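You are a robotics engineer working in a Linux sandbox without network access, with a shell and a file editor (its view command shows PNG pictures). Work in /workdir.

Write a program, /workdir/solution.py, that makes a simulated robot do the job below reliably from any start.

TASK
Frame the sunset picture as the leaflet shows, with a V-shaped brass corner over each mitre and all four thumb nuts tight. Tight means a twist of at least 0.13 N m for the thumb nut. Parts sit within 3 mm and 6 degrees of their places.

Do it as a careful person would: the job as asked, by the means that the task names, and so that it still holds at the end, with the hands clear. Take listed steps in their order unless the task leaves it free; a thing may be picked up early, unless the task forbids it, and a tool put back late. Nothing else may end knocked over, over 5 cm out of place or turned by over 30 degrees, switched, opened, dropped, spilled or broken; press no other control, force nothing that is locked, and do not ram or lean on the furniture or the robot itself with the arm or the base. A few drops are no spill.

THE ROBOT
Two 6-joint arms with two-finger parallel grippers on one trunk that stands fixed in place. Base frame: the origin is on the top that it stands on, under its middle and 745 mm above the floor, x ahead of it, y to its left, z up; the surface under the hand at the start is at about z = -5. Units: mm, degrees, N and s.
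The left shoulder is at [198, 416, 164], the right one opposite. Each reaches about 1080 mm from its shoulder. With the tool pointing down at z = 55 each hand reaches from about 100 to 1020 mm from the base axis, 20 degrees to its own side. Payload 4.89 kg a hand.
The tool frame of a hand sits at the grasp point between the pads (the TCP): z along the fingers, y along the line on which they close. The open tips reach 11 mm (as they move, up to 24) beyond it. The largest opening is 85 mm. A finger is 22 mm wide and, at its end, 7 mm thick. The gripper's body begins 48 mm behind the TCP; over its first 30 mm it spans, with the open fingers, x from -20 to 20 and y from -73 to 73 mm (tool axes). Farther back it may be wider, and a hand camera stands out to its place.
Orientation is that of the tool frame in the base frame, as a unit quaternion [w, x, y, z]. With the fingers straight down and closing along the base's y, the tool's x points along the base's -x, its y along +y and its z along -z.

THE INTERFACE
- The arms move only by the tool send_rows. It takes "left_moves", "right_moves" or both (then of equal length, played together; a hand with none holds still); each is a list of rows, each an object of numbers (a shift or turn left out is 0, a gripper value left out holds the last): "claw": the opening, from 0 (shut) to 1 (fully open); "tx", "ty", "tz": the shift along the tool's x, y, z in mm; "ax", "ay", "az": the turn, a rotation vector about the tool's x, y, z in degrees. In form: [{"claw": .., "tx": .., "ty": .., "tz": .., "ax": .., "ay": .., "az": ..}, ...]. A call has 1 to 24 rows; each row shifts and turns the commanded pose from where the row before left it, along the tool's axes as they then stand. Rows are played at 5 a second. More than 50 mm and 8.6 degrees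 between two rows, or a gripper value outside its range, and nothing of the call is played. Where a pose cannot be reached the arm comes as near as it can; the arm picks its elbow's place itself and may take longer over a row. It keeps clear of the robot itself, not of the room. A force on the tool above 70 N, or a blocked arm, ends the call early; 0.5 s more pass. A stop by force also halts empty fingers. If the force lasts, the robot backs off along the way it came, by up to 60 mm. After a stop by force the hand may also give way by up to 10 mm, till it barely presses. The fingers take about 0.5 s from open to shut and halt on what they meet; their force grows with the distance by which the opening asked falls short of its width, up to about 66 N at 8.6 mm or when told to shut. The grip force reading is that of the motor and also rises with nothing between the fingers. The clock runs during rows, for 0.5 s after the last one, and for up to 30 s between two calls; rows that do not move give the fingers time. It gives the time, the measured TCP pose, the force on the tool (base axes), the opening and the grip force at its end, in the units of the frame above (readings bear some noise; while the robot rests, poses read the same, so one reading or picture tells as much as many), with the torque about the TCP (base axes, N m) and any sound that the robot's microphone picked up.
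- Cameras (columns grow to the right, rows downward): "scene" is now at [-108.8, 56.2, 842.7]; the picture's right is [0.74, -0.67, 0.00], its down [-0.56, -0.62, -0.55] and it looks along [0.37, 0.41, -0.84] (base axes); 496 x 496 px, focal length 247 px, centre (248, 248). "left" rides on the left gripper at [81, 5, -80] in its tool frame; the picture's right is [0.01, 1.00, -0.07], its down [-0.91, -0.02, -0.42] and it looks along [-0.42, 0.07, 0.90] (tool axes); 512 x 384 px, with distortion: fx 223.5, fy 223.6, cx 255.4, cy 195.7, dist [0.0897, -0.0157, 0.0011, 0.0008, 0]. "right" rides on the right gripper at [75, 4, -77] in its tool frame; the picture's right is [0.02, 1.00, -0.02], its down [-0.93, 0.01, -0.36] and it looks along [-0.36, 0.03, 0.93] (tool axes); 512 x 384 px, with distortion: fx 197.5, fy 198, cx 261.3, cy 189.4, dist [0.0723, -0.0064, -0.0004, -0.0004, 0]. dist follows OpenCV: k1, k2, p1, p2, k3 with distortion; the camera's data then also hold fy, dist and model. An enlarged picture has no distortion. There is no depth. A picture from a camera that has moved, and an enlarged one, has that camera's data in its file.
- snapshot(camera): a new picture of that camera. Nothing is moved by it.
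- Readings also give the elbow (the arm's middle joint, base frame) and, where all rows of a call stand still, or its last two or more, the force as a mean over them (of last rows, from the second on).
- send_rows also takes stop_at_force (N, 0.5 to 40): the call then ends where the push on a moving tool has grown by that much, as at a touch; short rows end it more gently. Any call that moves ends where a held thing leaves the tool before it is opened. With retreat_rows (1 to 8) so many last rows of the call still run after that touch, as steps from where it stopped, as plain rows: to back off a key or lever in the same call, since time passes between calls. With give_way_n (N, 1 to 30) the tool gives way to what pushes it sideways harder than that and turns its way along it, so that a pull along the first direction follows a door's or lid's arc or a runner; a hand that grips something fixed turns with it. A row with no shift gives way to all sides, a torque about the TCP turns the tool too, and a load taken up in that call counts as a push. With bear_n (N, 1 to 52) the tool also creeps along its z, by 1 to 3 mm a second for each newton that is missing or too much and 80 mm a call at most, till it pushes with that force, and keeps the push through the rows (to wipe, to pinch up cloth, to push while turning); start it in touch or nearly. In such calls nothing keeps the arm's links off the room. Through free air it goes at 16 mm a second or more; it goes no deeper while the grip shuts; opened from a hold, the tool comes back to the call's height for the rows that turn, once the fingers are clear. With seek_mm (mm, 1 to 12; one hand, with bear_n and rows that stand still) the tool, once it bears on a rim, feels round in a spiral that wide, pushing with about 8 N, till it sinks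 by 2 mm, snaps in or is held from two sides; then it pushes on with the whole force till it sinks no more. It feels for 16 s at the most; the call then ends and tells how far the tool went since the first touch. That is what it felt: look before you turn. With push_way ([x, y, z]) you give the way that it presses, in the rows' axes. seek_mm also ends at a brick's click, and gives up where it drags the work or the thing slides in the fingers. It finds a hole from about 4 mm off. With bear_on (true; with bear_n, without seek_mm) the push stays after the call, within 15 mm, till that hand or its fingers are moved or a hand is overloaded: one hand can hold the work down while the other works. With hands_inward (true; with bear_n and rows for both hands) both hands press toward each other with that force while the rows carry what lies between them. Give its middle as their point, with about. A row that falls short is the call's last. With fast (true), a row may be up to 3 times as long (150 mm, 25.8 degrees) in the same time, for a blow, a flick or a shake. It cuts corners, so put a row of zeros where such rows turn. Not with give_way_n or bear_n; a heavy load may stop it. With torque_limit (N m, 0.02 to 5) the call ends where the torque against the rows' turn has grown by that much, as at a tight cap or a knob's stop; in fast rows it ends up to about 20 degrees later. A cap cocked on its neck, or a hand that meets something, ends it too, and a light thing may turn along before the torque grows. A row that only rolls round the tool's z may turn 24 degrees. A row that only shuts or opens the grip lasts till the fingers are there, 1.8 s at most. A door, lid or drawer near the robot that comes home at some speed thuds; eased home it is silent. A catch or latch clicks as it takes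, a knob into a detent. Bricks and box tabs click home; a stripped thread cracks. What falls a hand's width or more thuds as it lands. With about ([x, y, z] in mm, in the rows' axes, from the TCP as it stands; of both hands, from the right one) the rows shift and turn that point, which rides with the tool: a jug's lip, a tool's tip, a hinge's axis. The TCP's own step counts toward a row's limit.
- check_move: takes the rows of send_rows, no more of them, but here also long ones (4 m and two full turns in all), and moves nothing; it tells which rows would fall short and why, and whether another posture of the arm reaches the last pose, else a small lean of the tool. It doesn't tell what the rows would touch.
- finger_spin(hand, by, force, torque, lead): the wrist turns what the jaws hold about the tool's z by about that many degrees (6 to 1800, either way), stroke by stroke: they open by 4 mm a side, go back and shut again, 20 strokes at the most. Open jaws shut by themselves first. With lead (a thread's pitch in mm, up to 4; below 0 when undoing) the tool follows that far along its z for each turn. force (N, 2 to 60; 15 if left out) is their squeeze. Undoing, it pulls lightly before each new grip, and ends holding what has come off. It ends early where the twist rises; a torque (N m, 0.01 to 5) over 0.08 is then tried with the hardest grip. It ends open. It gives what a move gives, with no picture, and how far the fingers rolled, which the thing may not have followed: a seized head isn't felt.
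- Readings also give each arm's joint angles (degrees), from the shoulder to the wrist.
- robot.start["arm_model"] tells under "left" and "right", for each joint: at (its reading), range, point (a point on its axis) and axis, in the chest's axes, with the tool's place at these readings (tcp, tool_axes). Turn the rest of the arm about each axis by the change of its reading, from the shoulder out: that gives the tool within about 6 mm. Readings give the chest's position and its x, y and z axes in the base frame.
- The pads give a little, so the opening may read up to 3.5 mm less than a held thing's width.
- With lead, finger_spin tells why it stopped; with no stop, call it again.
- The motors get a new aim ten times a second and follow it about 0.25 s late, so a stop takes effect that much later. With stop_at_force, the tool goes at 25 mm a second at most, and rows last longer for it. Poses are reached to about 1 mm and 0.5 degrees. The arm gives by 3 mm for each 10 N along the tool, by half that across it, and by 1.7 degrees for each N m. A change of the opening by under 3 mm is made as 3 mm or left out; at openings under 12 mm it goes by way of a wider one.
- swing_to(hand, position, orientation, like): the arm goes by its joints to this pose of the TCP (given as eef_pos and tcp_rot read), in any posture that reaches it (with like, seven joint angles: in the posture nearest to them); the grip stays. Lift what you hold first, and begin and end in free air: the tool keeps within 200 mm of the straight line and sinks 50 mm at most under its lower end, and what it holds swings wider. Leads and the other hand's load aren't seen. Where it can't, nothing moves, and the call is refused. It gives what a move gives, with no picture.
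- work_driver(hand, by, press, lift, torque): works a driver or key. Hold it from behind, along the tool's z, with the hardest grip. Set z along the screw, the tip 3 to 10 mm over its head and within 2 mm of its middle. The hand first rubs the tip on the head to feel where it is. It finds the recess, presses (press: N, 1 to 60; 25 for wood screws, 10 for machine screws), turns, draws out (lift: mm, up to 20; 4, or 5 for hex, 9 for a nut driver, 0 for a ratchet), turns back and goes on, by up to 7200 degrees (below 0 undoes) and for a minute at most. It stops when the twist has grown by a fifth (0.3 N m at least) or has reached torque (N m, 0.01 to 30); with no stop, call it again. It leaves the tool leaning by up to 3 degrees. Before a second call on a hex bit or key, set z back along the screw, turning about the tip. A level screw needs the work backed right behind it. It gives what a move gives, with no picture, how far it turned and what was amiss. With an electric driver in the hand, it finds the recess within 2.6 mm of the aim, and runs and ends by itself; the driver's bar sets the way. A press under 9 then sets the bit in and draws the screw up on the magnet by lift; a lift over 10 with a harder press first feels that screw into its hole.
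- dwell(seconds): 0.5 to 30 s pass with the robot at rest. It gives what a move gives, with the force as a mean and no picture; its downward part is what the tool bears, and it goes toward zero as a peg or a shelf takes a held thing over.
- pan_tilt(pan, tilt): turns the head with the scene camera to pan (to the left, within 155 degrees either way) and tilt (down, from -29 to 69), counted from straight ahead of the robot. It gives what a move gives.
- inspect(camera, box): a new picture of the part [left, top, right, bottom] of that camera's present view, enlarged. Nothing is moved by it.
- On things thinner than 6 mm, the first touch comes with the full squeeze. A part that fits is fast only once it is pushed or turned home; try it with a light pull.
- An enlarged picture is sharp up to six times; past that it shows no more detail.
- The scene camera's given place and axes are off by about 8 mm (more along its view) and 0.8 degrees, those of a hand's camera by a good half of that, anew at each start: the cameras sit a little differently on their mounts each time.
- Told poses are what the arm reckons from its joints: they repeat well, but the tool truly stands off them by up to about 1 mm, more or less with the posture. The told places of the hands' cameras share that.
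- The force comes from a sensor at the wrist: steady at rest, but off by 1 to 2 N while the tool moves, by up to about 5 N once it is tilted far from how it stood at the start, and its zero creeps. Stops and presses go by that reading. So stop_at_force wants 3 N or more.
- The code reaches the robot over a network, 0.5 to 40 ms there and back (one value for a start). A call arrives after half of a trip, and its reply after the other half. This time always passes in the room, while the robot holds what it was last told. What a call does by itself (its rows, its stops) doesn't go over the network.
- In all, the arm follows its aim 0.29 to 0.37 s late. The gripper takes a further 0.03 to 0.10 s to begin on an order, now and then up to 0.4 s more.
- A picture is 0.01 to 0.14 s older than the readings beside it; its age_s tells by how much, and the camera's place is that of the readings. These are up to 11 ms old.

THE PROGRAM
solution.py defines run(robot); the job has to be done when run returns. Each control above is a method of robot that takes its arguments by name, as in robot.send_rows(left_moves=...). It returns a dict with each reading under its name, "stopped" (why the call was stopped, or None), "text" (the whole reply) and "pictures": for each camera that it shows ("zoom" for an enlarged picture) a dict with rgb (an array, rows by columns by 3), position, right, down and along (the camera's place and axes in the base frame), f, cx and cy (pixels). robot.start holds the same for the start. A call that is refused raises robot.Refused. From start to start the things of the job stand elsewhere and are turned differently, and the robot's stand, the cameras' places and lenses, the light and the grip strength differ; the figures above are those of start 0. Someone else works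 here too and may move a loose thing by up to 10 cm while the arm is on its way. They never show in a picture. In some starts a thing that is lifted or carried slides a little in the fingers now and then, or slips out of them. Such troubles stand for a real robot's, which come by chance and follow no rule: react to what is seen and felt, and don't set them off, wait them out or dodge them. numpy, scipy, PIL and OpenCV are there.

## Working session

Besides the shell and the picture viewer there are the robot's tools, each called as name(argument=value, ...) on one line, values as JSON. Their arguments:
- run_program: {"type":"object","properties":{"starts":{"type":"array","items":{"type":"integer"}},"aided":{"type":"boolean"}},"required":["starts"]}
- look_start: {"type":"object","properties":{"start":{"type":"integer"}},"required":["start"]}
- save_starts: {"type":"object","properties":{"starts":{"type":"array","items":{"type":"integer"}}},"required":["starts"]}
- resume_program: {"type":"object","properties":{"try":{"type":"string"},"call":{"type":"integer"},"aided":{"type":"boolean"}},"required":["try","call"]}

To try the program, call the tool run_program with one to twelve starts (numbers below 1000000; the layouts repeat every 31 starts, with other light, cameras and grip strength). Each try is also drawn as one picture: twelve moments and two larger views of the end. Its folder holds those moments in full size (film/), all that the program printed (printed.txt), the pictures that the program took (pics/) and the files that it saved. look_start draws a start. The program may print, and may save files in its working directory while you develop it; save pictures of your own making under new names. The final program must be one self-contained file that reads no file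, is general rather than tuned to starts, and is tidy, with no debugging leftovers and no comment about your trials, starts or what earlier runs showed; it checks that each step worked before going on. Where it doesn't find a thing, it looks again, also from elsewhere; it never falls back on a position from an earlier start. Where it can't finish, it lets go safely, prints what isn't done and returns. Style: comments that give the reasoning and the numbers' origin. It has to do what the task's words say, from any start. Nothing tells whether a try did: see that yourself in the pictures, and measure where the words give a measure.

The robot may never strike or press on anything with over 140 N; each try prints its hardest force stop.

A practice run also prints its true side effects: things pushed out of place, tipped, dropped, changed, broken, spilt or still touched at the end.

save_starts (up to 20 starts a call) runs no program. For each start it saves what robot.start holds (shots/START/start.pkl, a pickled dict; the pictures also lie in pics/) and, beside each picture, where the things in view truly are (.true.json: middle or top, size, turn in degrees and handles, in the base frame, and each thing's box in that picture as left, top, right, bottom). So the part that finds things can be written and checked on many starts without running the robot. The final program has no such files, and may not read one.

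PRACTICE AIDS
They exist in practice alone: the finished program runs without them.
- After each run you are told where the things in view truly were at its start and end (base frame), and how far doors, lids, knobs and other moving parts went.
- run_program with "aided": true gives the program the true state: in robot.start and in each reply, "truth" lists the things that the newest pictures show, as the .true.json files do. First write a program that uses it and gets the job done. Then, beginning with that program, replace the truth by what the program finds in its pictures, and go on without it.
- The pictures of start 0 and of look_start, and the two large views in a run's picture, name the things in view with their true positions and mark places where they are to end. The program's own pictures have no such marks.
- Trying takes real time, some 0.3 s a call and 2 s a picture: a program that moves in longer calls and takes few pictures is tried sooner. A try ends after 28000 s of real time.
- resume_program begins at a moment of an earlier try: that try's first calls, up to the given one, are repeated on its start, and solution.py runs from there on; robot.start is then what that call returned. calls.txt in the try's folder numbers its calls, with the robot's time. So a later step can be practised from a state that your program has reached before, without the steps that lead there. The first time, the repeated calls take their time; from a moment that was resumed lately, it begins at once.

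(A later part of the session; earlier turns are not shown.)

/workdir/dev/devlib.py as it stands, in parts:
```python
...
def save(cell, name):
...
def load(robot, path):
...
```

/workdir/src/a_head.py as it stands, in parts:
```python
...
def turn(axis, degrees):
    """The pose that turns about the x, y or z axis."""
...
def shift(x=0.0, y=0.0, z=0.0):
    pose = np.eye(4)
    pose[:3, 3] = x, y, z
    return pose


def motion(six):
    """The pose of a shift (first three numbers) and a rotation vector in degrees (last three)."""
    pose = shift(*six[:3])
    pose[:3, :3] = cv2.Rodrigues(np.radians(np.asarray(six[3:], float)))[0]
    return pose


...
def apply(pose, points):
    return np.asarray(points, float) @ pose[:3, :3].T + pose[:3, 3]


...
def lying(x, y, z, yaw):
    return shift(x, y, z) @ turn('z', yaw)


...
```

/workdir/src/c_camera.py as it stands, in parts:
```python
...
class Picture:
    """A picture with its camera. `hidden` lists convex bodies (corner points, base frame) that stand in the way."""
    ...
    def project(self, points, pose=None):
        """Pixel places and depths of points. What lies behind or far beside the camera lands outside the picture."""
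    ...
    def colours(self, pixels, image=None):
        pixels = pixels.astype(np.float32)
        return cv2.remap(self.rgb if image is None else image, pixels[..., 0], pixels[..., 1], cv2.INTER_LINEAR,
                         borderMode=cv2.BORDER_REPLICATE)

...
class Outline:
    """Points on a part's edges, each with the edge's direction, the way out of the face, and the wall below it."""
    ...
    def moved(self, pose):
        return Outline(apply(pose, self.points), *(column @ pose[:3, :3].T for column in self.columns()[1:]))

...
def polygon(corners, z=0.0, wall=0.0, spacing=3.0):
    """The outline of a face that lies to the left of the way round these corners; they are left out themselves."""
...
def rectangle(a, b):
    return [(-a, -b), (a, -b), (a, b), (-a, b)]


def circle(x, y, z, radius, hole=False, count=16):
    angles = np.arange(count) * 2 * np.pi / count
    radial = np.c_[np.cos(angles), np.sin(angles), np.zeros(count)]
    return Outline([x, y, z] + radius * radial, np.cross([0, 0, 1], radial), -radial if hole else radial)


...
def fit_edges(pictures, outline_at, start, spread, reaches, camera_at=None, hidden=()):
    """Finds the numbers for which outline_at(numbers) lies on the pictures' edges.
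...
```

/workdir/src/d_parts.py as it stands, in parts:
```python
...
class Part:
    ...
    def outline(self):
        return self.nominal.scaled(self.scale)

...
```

look_start(start=27)

```text
time: 0.0
left_eef_pos: [552.5, 228.8, 273.3]
left_tcp_rot: [0.001, 0.0, 1.0, -0.001]
left_force: [0.0, 0.0, 0.0]
left_wrist_torque: [0.0, 0.0, 0.0]
left_opening: 85.1
left_grip_force: 0.1
left_joint angles: [6.5, 3.4, 0.0, 97.3, 100.8, 90.0, 6.5]
left_elbow: [84.0, 410.1, 588.0]
right_eef_pos: [591.2, -256.2, 330.7]
right_tcp_rot: [0.0, 0.0, 1.0, 0.0]
right_force: [0.0, 0.0, 0.0]
right_wrist_torque: [0.0, 0.0, 0.0]
right_opening: 85.1
right_grip_force: 0.0
right_joint angles: [3.2, 6.5, 0.0, 85.5, 91.9, 90.0, 3.2]
right_elbow: [107.2, -409.9, 586.2]
chest position: [0.1, -0.1, 164.1]
chest axes: [[1.0, 0.0, 0.0], [0.0, 1.0, 0.0], [0.0, 0.0, 1.0]]
head pan, tilt: [17.2, 66.3]
pictures: runs/012_start27/pics/000_scene.png, runs/012_start27/pics/000_right.png, runs/012_start27/pics/000_left.png
```

View /workdir/runs/012_start27/pics/000_scene.png

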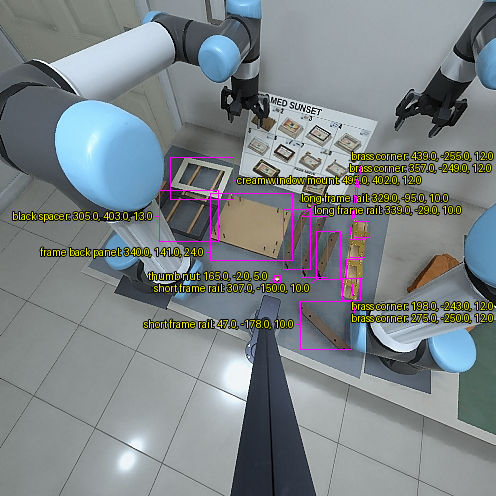

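```bash
cd /workdir && ls runs/011_start27 runs/011_start27/* | head -50; cat runs/011_start27/calls.txt; cat runs/011_start27/printed.txt; cat dev/mont.py
```

```text
runs/011_start27/calls.txt
runs/011_start27/film.png
runs/011_start27/printed.txt
runs/011_start27/solution.py
runs/011_start27/state_calib.pkl

runs/011_start27:
calls.txt
film
film.png
pics
printed.txt
solution.py
state_calib.pkl

runs/011_start27/film:
00_0s.png
01_0s.png
02_6s.png
03_6s.png
04_11s.png
05_11s.png
06_17s.png
07_17s.png
08_24s.png
09_24s.png
10_28s.png
11_28s.png

runs/011_start27/pics:
000_left.json
000_left.png
000_right.json
000_right.png
000_scene.json
000_scene.png
003_left.json
003_left.png
007_left.json
007_left.png
010_left.json
010_left.png
014_left.json
014_left.png
018_left.json
018_left.png
021_left.json
021_left.png
1 2.1 s send_rows
2 3.0 s send_rows
3 3.0 s snapshot
4 4.9 s send_rows
5 5.8 s send_rows
6 5.8 s snapshot
7 8.7 s send_rows
8 9.5 s send_rows
9 9.6 s snapshot
10 11.3 s send_rows
11 12.2 s send_rows
12 12.2 s snapshot
13 15.7 s send_rows
14 16.6 s send_rows
15 16.6 s snapshot
16 19.5 s send_rows
17 20.4 s send_rows
18 20.4 s snapshot
19 24.1 s send_rows
20 25.0 s send_rows
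21 27.1 s send_rows
22 28.2 s send_rows
[18] calibration left 6 [-0.39  1.33  7.92 -0.3  -0.34  0.29  0.71 -0.24  0.58 -0.54  1.09 -0.16] 0.96
[22] drop -0.17
[22] [339.73 140.29  12.39 -92.54   0.  ] 1.09 [ 0.73 -0.3   0.4  -0.15 -0.06  0.03] 22.07
[22] SAVED calib
import sys
from PIL import Image, ImageDraw
import argparse
ap=argparse.ArgumentParser(); ap.add_argument('out'); ap.add_argument('files',nargs='+'); ap.add_argument('-c',type=int,default=3); ap.add_argument('-r',action='store_true'); ap.add_argument('-s',type=float,default=1)
a=ap.parse_args()
ims=[Image.open(f).convert('RGB') for f in a.files]
if a.r: ims=[i.rotate(180) for i in ims]
if a.s!=1: ims=[i.resize((int(i.width*a.s),int(i.height*a.s)),Image.LANCZOS) for i in ims]
w=max(i.width for i in ims);h=max(i.height for i in ims)
n=len(ims);c=min(a.c,n);r=(n+c-1)//c
M=Image.new('RGB',(w*c,h*r))
for k,(i,f) in enumerate(zip(ims,a.files)):
    M.paste(i,((k%c)*w,(k//c)*h)); ImageDraw.Draw(M).text(((k%c)*w+3,(k//c)*h+3),f.split('/')[-1],fill=(255,0,255))
M.save(a.out)
```

```bash
cd /workdir && cat dev/show.py; python3 - <<'E'
import pickle
for r in ('008','009','010'):
    try:
        S=pickle.load(open(f'runs/{r}_start27/shots.pkl','rb'))
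        print(r,type(S),[ (k if isinstance(S,dict) else k.get('name',k.get('tag'))) for k in S][:80])
    except Exception as e: print(r,e)
E
cat runs/010_start27/printed.txt | head -40
```

```text
import sys,pickle,re
from PIL import Image,ImageDraw
S=pickle.load(open(sys.argv[1],'rb')); pat=sys.argv[2]; c=int(sys.argv[3]); sc=float(sys.argv[4]) if len(sys.argv)>4 else 1
L=[(i,s) for i,s in enumerate(S) if re.fullmatch(pat,s['tag']) or re.fullmatch(pat,str(i))]
w,h=int(512*sc),int(384*sc); M=Image.new('RGB',(w*c,h*((len(L)+c-1)//c)))
for k,(i,s) in enumerate(L):
    M.paste(Image.fromarray(s['pic']['rgb']).resize((w,h),Image.LANCZOS),((k%c)*w,(k//c)*h)); ImageDraw.Draw(M).text(((k%c)*w+3,(k//c)*h+3),f"{i} {s['tag']}",fill=(255,0,255))
M.save(sys.argv[5] if len(sys.argv)>5 else '/workdir/dev/m.png')
008 <class 'list'> ['panel', 'pz', 'pz', 'pz', 'pz', 'panel', 'pz', 'pz', 'pz', 'panel', 'pz', 'pz', 'pz', 'panel', 'pz', 'pz', 'pz', 'pz', 'panel', 'pz', 'pz', 'pz', 'panel', 'pz', 'pz', 'pz', 'pz', 'panel', 'pz', 'pz', 'pz', 'pz', 'panel', 'pz', 'pz', 'pz', 'pz']
009 <class 'list'> ['panel', 'panel', 'panel', 'panel', 'rack', 'rackz', 'rack', 'rackz', 'rack', 'rackz', 'rackz', 'rack', 'rackz', 'rackz', 'rack', 'rackz', 'rackz', 'sheets', 'sheetsz', 'sheetsz', 'rail', 'railz', 'railz', 'rail', 'railz', 'railz', 'rail', 'railz', 'railz', 'rail', 'railz', 'railz', 'rail', 'railz', 'rail', 'railz', 'nut', 'nutz', 'corner', 'cornerz', 'corner', 'cornerz', 'corner', 'cornerz', 'srail', 'srailz', 'srailz', 'srail', 'srailz', 'srailz', 'held', 'under', 'underz', 'underz', 'under', 'underz', 'underz']
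010 <class 'list'> ['pole', 'pole', 'pane', 'pane', 'pane', 'pane', 'pane', 'pane']
plain mean [ 0.29  0.01  0.24 -0.07  0.04 -0.05  0.25  0.09  0.04 -0.07  0.07 -0.03] 
   rms [0.38 0.15 0.38 0.19 0.13 0.14 0.33 0.26 0.29 0.21 0.14 0.11]
[ 24.21 -15.81 141.72 125.62  90.22  41.93] [ 24.2 -15.8 141.7 125.6  90.1  41.9]
dither mean [ 0.85  0.14 -0.62 -0.15  0.07  0.01  0.77  0.13 -0.91 -0.17  0.07  0.01] 
   rms [0.96 0.44 0.78 0.21 0.11 0.17 0.83 0.44 0.98 0.22 0.11 0.17]
[ 28.07   6.94 121.31 128.09  90.02  43.  ] [ 28.    6.9 121.3 128.1  90.   43. ]
dither2 mean [ 0.86 -0.42 -1.88  0.03  0.    0.02  0.95 -0.3  -1.97  0.03  0.01  0.02] 
   rms [0.93 0.92 1.89 0.12 0.15 0.08 1.   0.86 2.   0.11 0.14 0.08]
[ 26.08 -15.35 141.23 125.76  90.23  77.26] [ 26.1 -15.4 141.2 125.8  90.2  77.3]
slow mean [ 1.35  0.14 -2.97  0.   -0.01  0.11  1.22  0.02 -3.39 -0.    0.01  0.12] 
   rms [1.43 0.77 3.   0.12 0.2  0.19 1.3  0.73 3.41 0.12 0.18 0.18]
[  8.06  -6.86 134.73 127.94  89.9   62.98] [  8.   -6.9 134.7 127.9  89.9  63. ]
3.3 [0.4 0.2 1.1] [-0.06  0.18 -0.02]
3.3 [ 0.6  0.  -1.8] [ 0.    0.18 -0.04]
```

```bash
cd /workdir && python3 dev/show.py runs/010_start27/shots.pkl pane 3 1 dev/m.png; python3 dev/show.py runs/009_start27/shots.pkl 'rack.*' 4 0.9 dev/m1.png
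```

```text
(no output)
```

View /workdir/dev/m.png

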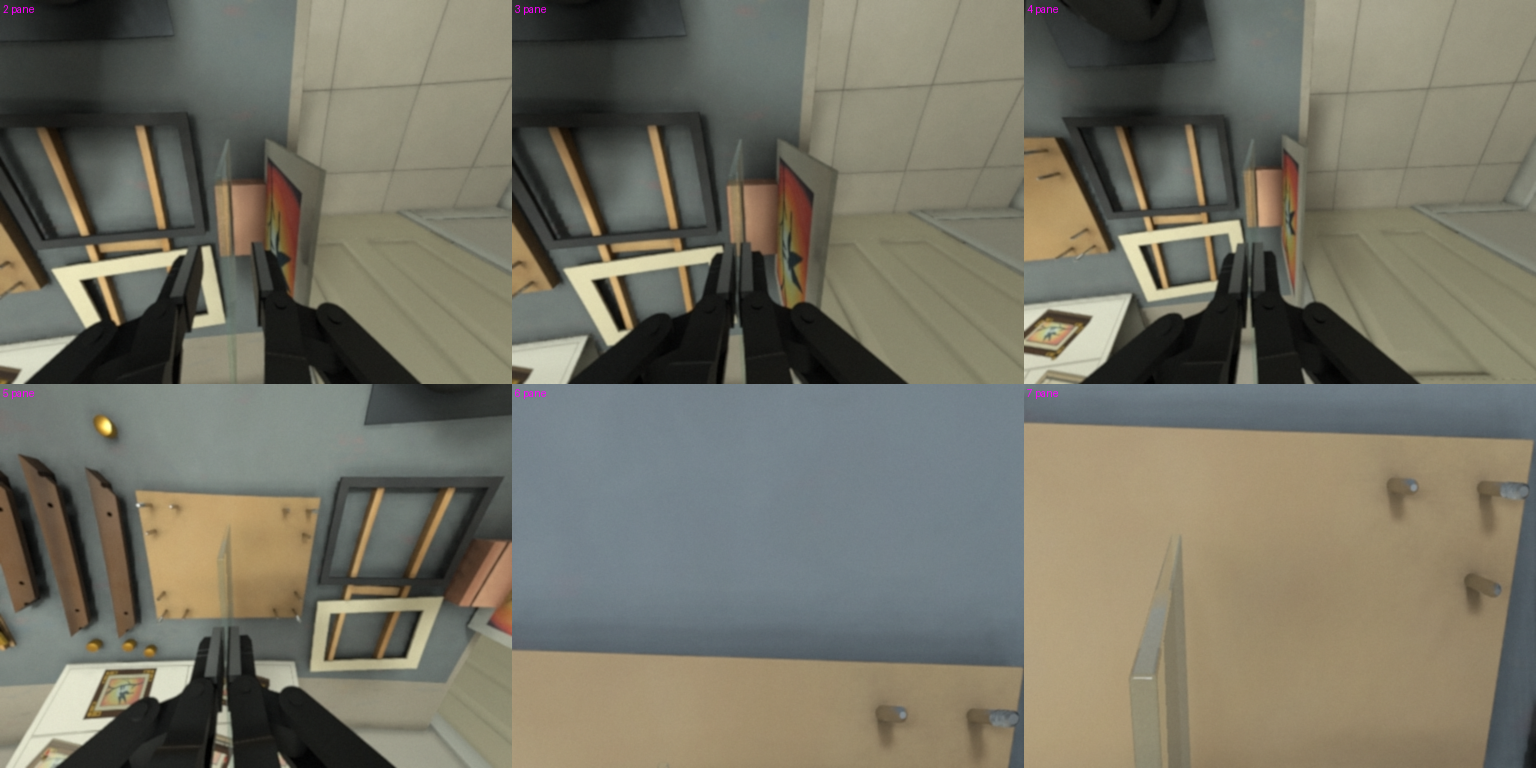

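View /workdir/dev/m1.png

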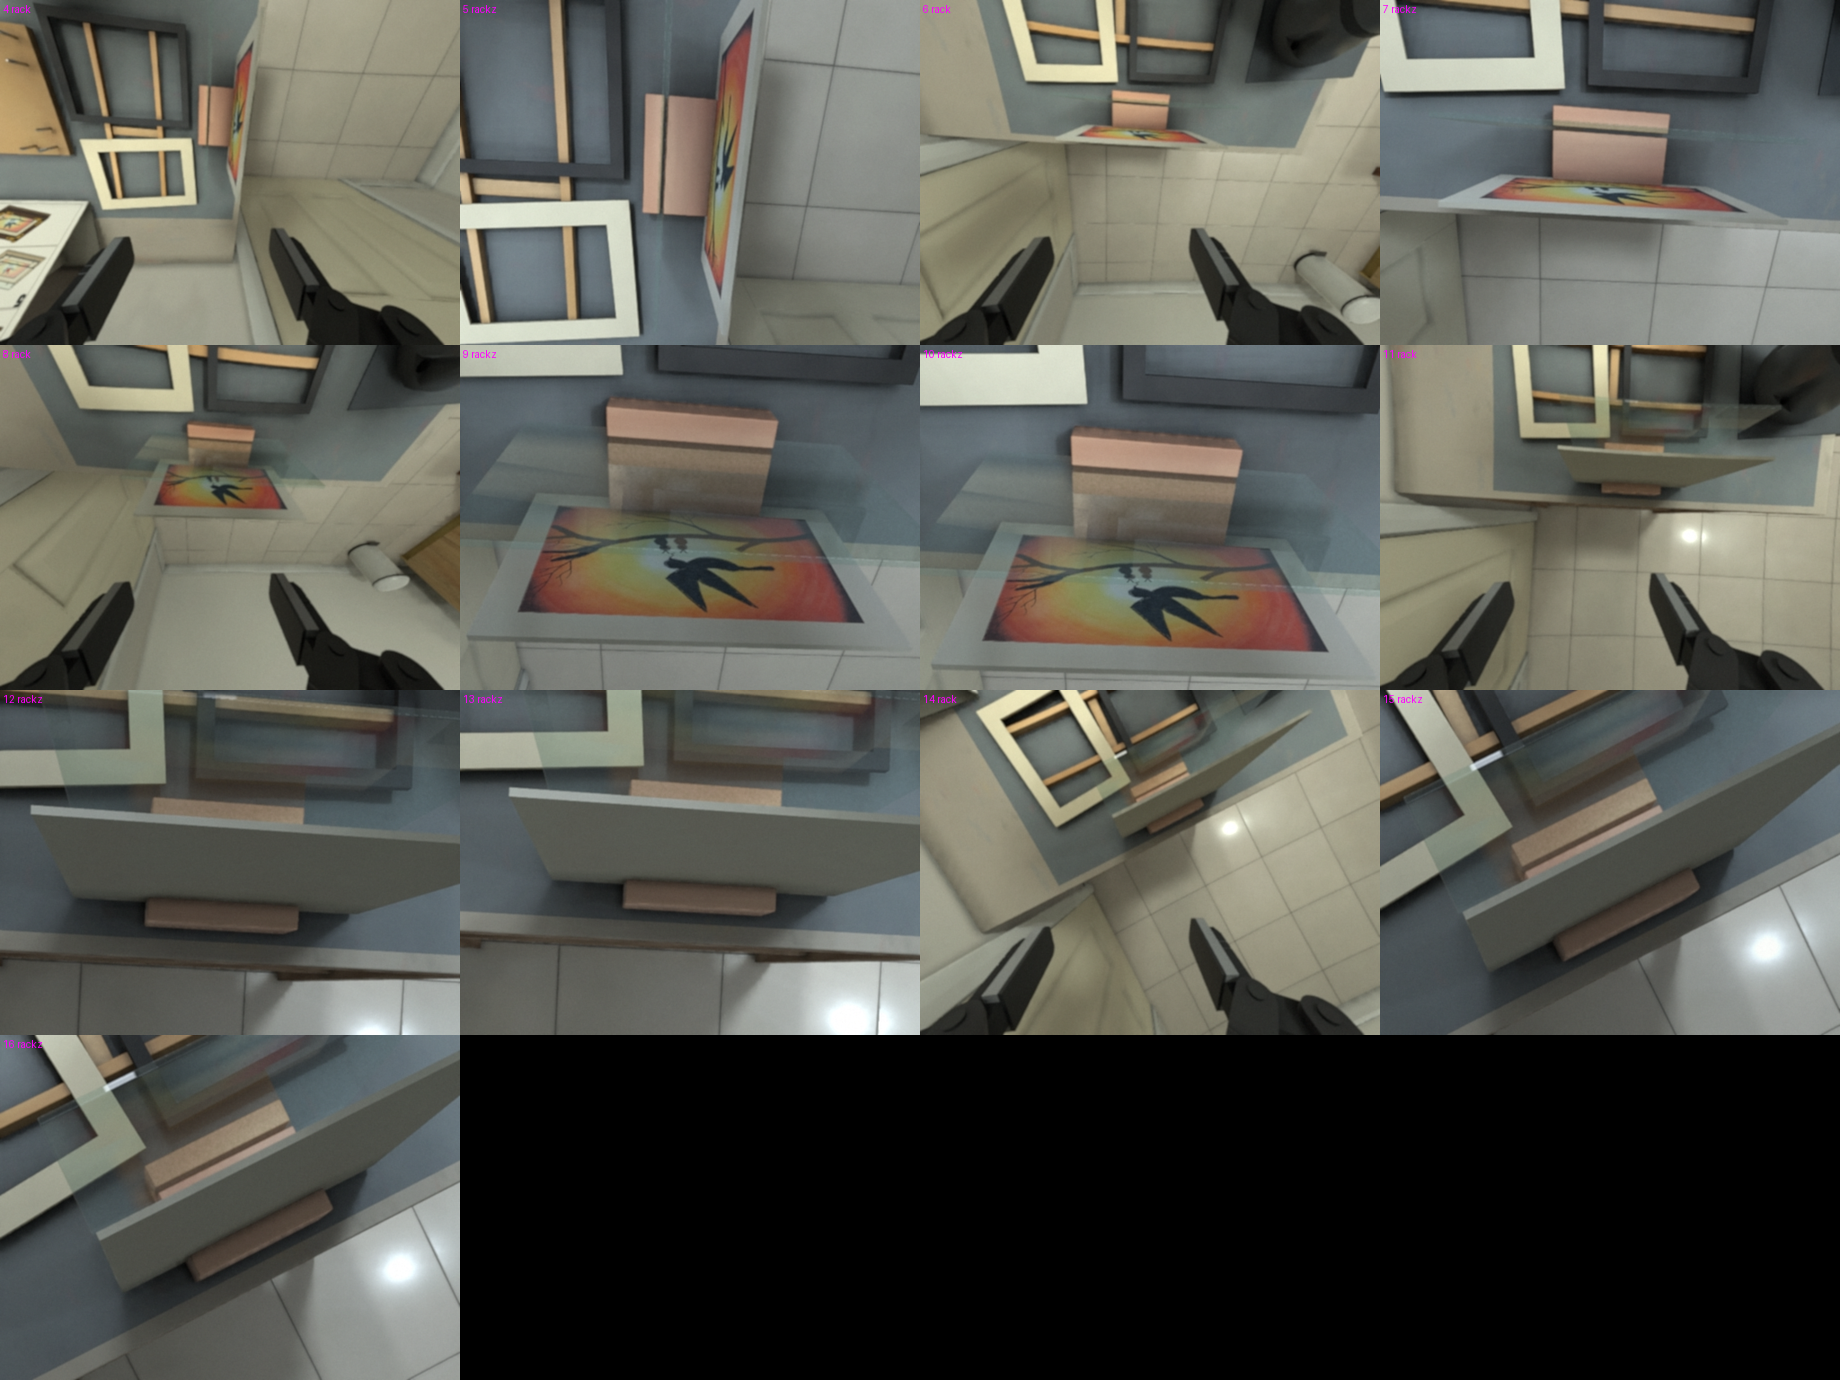

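```bash
cd /workdir && cat > dev/off.py <<'E'
# offline helpers: from dev.off import *
import sys,os,pickle,glob,json
exec(''.join(open(f).read() for f in sorted(glob.glob('/workdir/src/[a-y]_*.py'))))
exec(open('/workdir/dev/devlib.py').read())
from PIL import Image,ImageDraw
def draw(picture,outline=None,points=None,k=1,col=(255,0,255)):
    im=np.clip(picture.rgb,0,255).astype(np.uint8).copy()
    if k!=1: im=cv2.resize(im,None,fx=k,fy=k,interpolation=cv2.INTER_CUBIC)
    for pts,c in ((outline.points if outline is not None else None,col),(points,(0,255,0))):
        if pts is None: continue
        px,d=picture.project(np.asarray(pts,float))
        for p in px[d>5]: cv2.circle(im,tuple(np.round(((p+.5)*k-.5)*8).astype(int)),4,c,-1,cv2.LINE_AA,3)
    return im
def sheet(ims,out='/workdir/dev/m.png',c=3):
    h=max(i.shape[0] for i in ims);w=max(i.shape[1] for i in ims);r=(len(ims)+c-1)//c
    M=np.zeros((h*r,w*min(c,len(ims)),3),np.uint8)
    for k,i in enumerate(ims): M[k//c*h:k//c*h+i.shape[0],k%c*w:k%c*w+i.shape[1]]=i if i.ndim==3 else i[...,None]
    Image.fromarray(M).save(out)
def rectify(picture,frame,xr,yr,step=0.5):
    xs,ys=np.meshgrid(np.arange(*xr,step),np.arange(*yr,step)[::-1])
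    px,d=picture.project(apply(frame,np.stack([xs,ys,0*xs],-1)))
    im=picture.colours(px); im[(px<0).any(-1)|(px>picture.size-1).any(-1)]=0
    return np.clip(im,0,255).astype(np.uint8)
E
python3 - <<'E'
exec(open('/workdir/dev/off.py').read())
S=pickle.load(open('runs/009_start27/shots.pkl','rb'))
print(S[4].keys(), np.load('dev/x27.npy'))
err=np.array([-0.39,1.33,8.5,-0.3,-0.34,0.29])
pics=[Picture(S[i]['pic'],err) for i in (5,7,9,10)]
s=1.0835
T=lying(375,596,86,-5)@turn('x',90)
def at(n): return polygon(rectangle(n[5],n[6]),1.5*s).moved(T@motion([n[0],n[1],n[2],n[3],n[4],0]))
n,sh,c=fit_edges(pics,at,[0,0,0,0,0,88*s,63*s],[3,3,3,1,2,8,8],(8,4,2,1,1))
print(n,n[5:]/s,sh,c)
F=T@motion([*n[:5],0])
ims=[draw(p,at(n),polygon(rectangle(100*s,75*s),1.5*s).moved(F).points) for p in pics]
ims.append(rectify(pics[2],F@shift(z=1.5*s),(-125,125),(-95,95)))
G=F@turn('x',-90); G[2,3]=-2+20
ims.append(rectify(Picture(S[5]['pic'],err),G,(-125,125),(-95,95)))
sheet(ims)
E
```

```text
dict_keys(['tag', 'hand', 'pic', 'pose', 'zoom', 'truth']) [ -0.31   1.29   8.72  -0.32  -0.3    0.21 339.81 140.43  12.   -92.47   1.08   1.08   1.  ]Traceback (most recent call last):
  File "<stdin>", line 9, in <module>
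  File "<string>", line 481, in fit_edges
    return func(*args, **kwargs)
    result = trf(vector_fun.fun, vector_fun.jac, x0, f0, J0, lb, ub, ftol, xtol,
                 gtol, max_nfev, x_scale, loss_function, tr_solver,
                 tr_options.copy(), verbose, callback=callback_wrapped)
    return trf_no_bounds(
        fun, jac, x0, f0, J0, ftol, xtol, gtol, max_nfev, x_scale,
        loss_function, tr_solver, tr_options, verbose, callback=callback)
    f_new = fun(x_new)
    self._update_fun()
    ~~~~~~~~~~~~~~~~^^
    self.f = self.fun_wrapped(xp_copy(self.x))
             ~~~~~~~~~~~~~~~~^^^^^^^^^^^^^^^^^
    return np.atleast_1d(self.fun(x))
                         ~~~~~~~~^^^
    return self.f(x, *self.args, **self.kwargs)
           ~~~~~~^^^^^^^^^^^^^^^^^^^^^^^^^^^^^^
  File "<string>", line 478, in residuals
  File "<string>", line 466, in misses
IndexError: boolean index did not match indexed array along axis 0; size of axis is 182 but size of corresponding boolean axis is 216
```

View /workdir/dev/m.png

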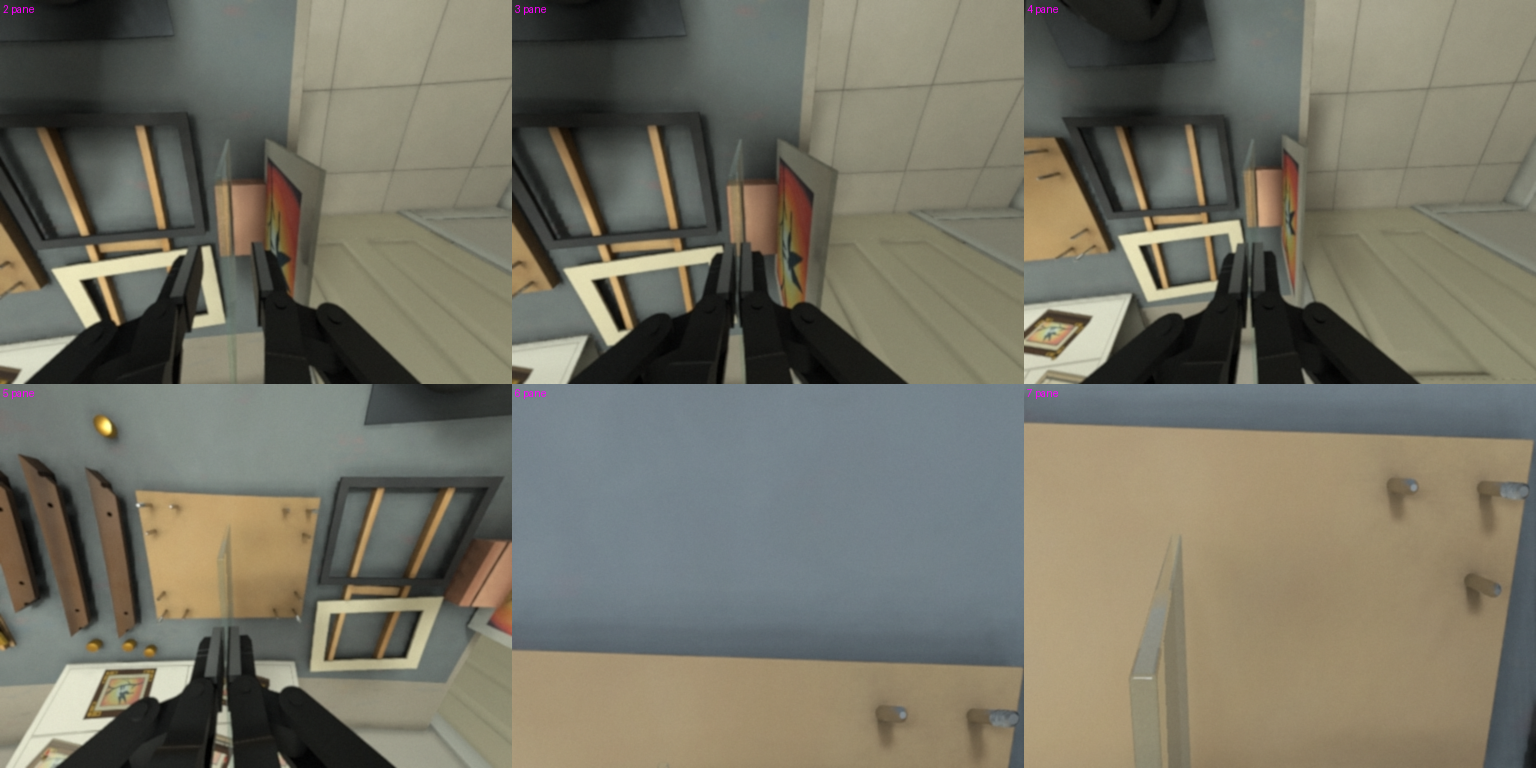

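```bash
cd /workdir && python3 - <<'E'
exec(open('/workdir/dev/off.py').read())
S=pickle.load(open('runs/009_start27/shots.pkl','rb'))
err=np.load('dev/x27.npy')[:6]
pics=[Picture(S[i]['pic'],err) for i in (5,7,9,10)]
s=1.0835
T=lying(375,596,86,-5)@turn('x',90)
base=polygon(rectangle(85*s,60*s),1.5*s)
def at(n): return Outline(base.points*[n[5]/85,n[6]/60,1],base.along,base.outward).moved(T@motion([n[0],n[1],n[2],n[3],n[4],0]))
n,sh,c=fit_edges(pics,at,[0,0,0,0,0,86,61],[3,3,3,1,2,8,8],(8,4,2,1,1))
print(n,sh,c)
F=T@motion([*n[:5],0])
ims=[draw(p,at(n),polygon(rectangle(100*s,75*s),1.5*s).moved(F).points) for p in pics]
ims.append(rectify(pics[2],F@shift(z=1.5*s),(-125,125),(-95,95)))
G=F@turn('x',-90); G[2,3]=-2+20
ims.append(rectify(Picture(S[5]['pic'],err),G,(-125,125),(-95,95)))
sheet(ims)
E
```

```text
[ 1.01 -1.35 -3.21  3.08  0.53 83.51 58.78] 0.5384615384615384 832
```

View /workdir/dev/m.png

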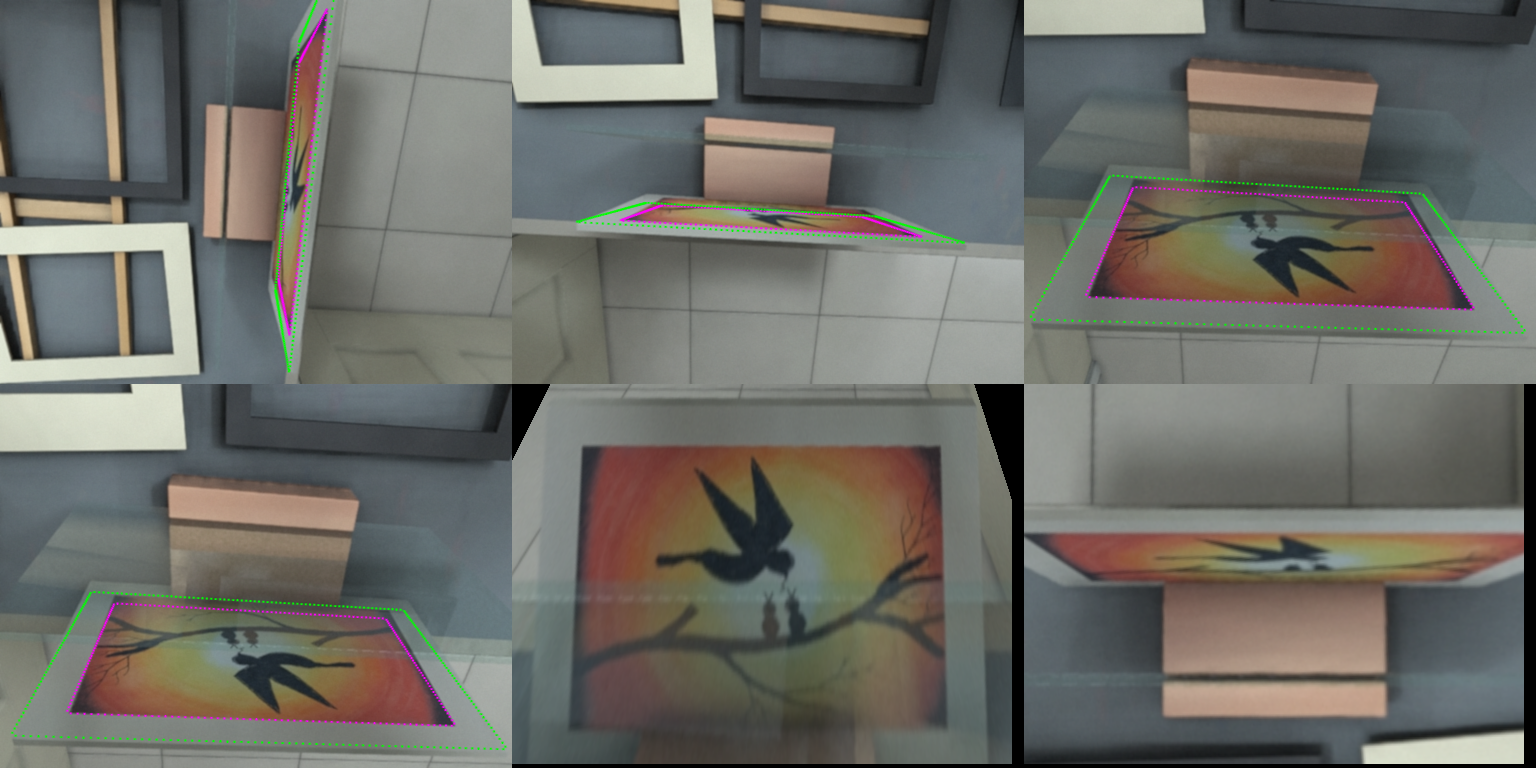

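```bash
cd /workdir && python3 - <<'E'
exec(open('/workdir/dev/off.py').read())
S=pickle.load(open('runs/009_start27/shots.pkl','rb'))
err=np.load('dev/x27.npy')[:6]
pics=[Picture(S[i]['pic'],err) for i in (5,7,9,10)]
s=1.0835
T=lying(375,596,86,-5)@turn('x',90)
base=polygon(rectangle(85*s,60*s),1.5*s)
base=base[(base.points[:,1]>-55)|(np.abs(base.points[:,0])>50)]
def at(n): return Outline(base.points*[n[5]/85,n[6]/60,1],base.along,base.outward).moved(T@motion([n[0],n[1],n[2],n[3],n[4],0]))
n,sh,c=fit_edges(pics,at,[0,0,0,0,0,83,60],[3,1,3,.1,2,8,8],(5,3,2,1,1))
print(n,sh,c)
F=T@motion([*n[:5],0])
ims=[draw(p,at(n),polygon(rectangle(100*s,75*s),1.5*s).moved(F).points) for p in pics[:3]]
ims.append(rectify(pics[2],F@shift(z=1.5*s),(-125,125),(-95,95)))
ims.append(rectify(Picture(S[13]['pic'],err),F@shift(z=-1.5*s),(-125,125),(-95,95)))
# rack top height by stereo
G=F@turn('x',-90)
best=[]
for h in np.arange(10,40,1.):
    G[2,3]=-1.7+h
    a=[rectify(Picture(S[i]['pic'],err),G,(-60,60),(-75,-20)).astype(float).mean(2) for i in (5,7,9)]
    a=[(x-x.mean())/x.std() for x in a]
    best.append((np.mean(a[0]*a[1])+np.mean(a[1]*a[2]),h))
h=max(best)[1]; print(h,h/s); G[2,3]=-1.7+h
im=rectify(Picture(S[7]['pic'],err),G,(-125,125),(-95,95)); ims.append(im)
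col=im[:,230:270].mean((1,2)); print([(95-.5*(i+1),int(col[i])) for i in range(260,335,2)])
row=im[250:270].mean((0,2)); print([(-125+.5*i,int(row[i])) for i in list(range(140,175,3))+list(range(325,360,3))])
sheet(ims)
E
```

```text
[ 2.87 -0.87 -0.14  0.16  0.52 80.62 57.95] 0.8528571428571429 700
28.0 25.84217812644209
[(-35.5, 147), (-36.5, 147), (-37.5, 149), (-38.5, 151), (-39.5, 153), (-40.5, 155), (-41.5, 157), (-42.5, 158), (-43.5, 158), (-44.5, 158), (-45.5, 157), (-46.5, 140), (-47.5, 95), (-48.5, 65), (-49.5, 62), (-50.5, 76), (-51.5, 114), (-52.5, 137), (-53.5, 140), (-54.5, 143), (-55.5, 154), (-56.5, 165), (-57.5, 170), (-58.5, 169), (-59.5, 167), (-60.5, 165), (-61.5, 164), (-62.5, 163), (-63.5, 163), (-64.5, 163), (-65.5, 163), (-66.5, 163), (-67.5, 141), (-68.5, 98), (-69.5, 77), (-70.5, 77), (-71.5, 78), (-72.5, 78)]
[(-55.0, 126), (-53.5, 129), (-52.0, 129), (-50.5, 130), (-49.0, 131), (-47.5, 131), (-46.0, 132), (-44.5, 132), (-43.0, 132), (-41.5, 133), (-40.0, 134), (-38.5, 135), (37.5, 153), (39.0, 153), (40.5, 152), (42.0, 153), (43.5, 153), (45.0, 153), (46.5, 153), (48.0, 152), (49.5, 151), (51.0, 122), (52.5, 57), (54.0, 49)]
```

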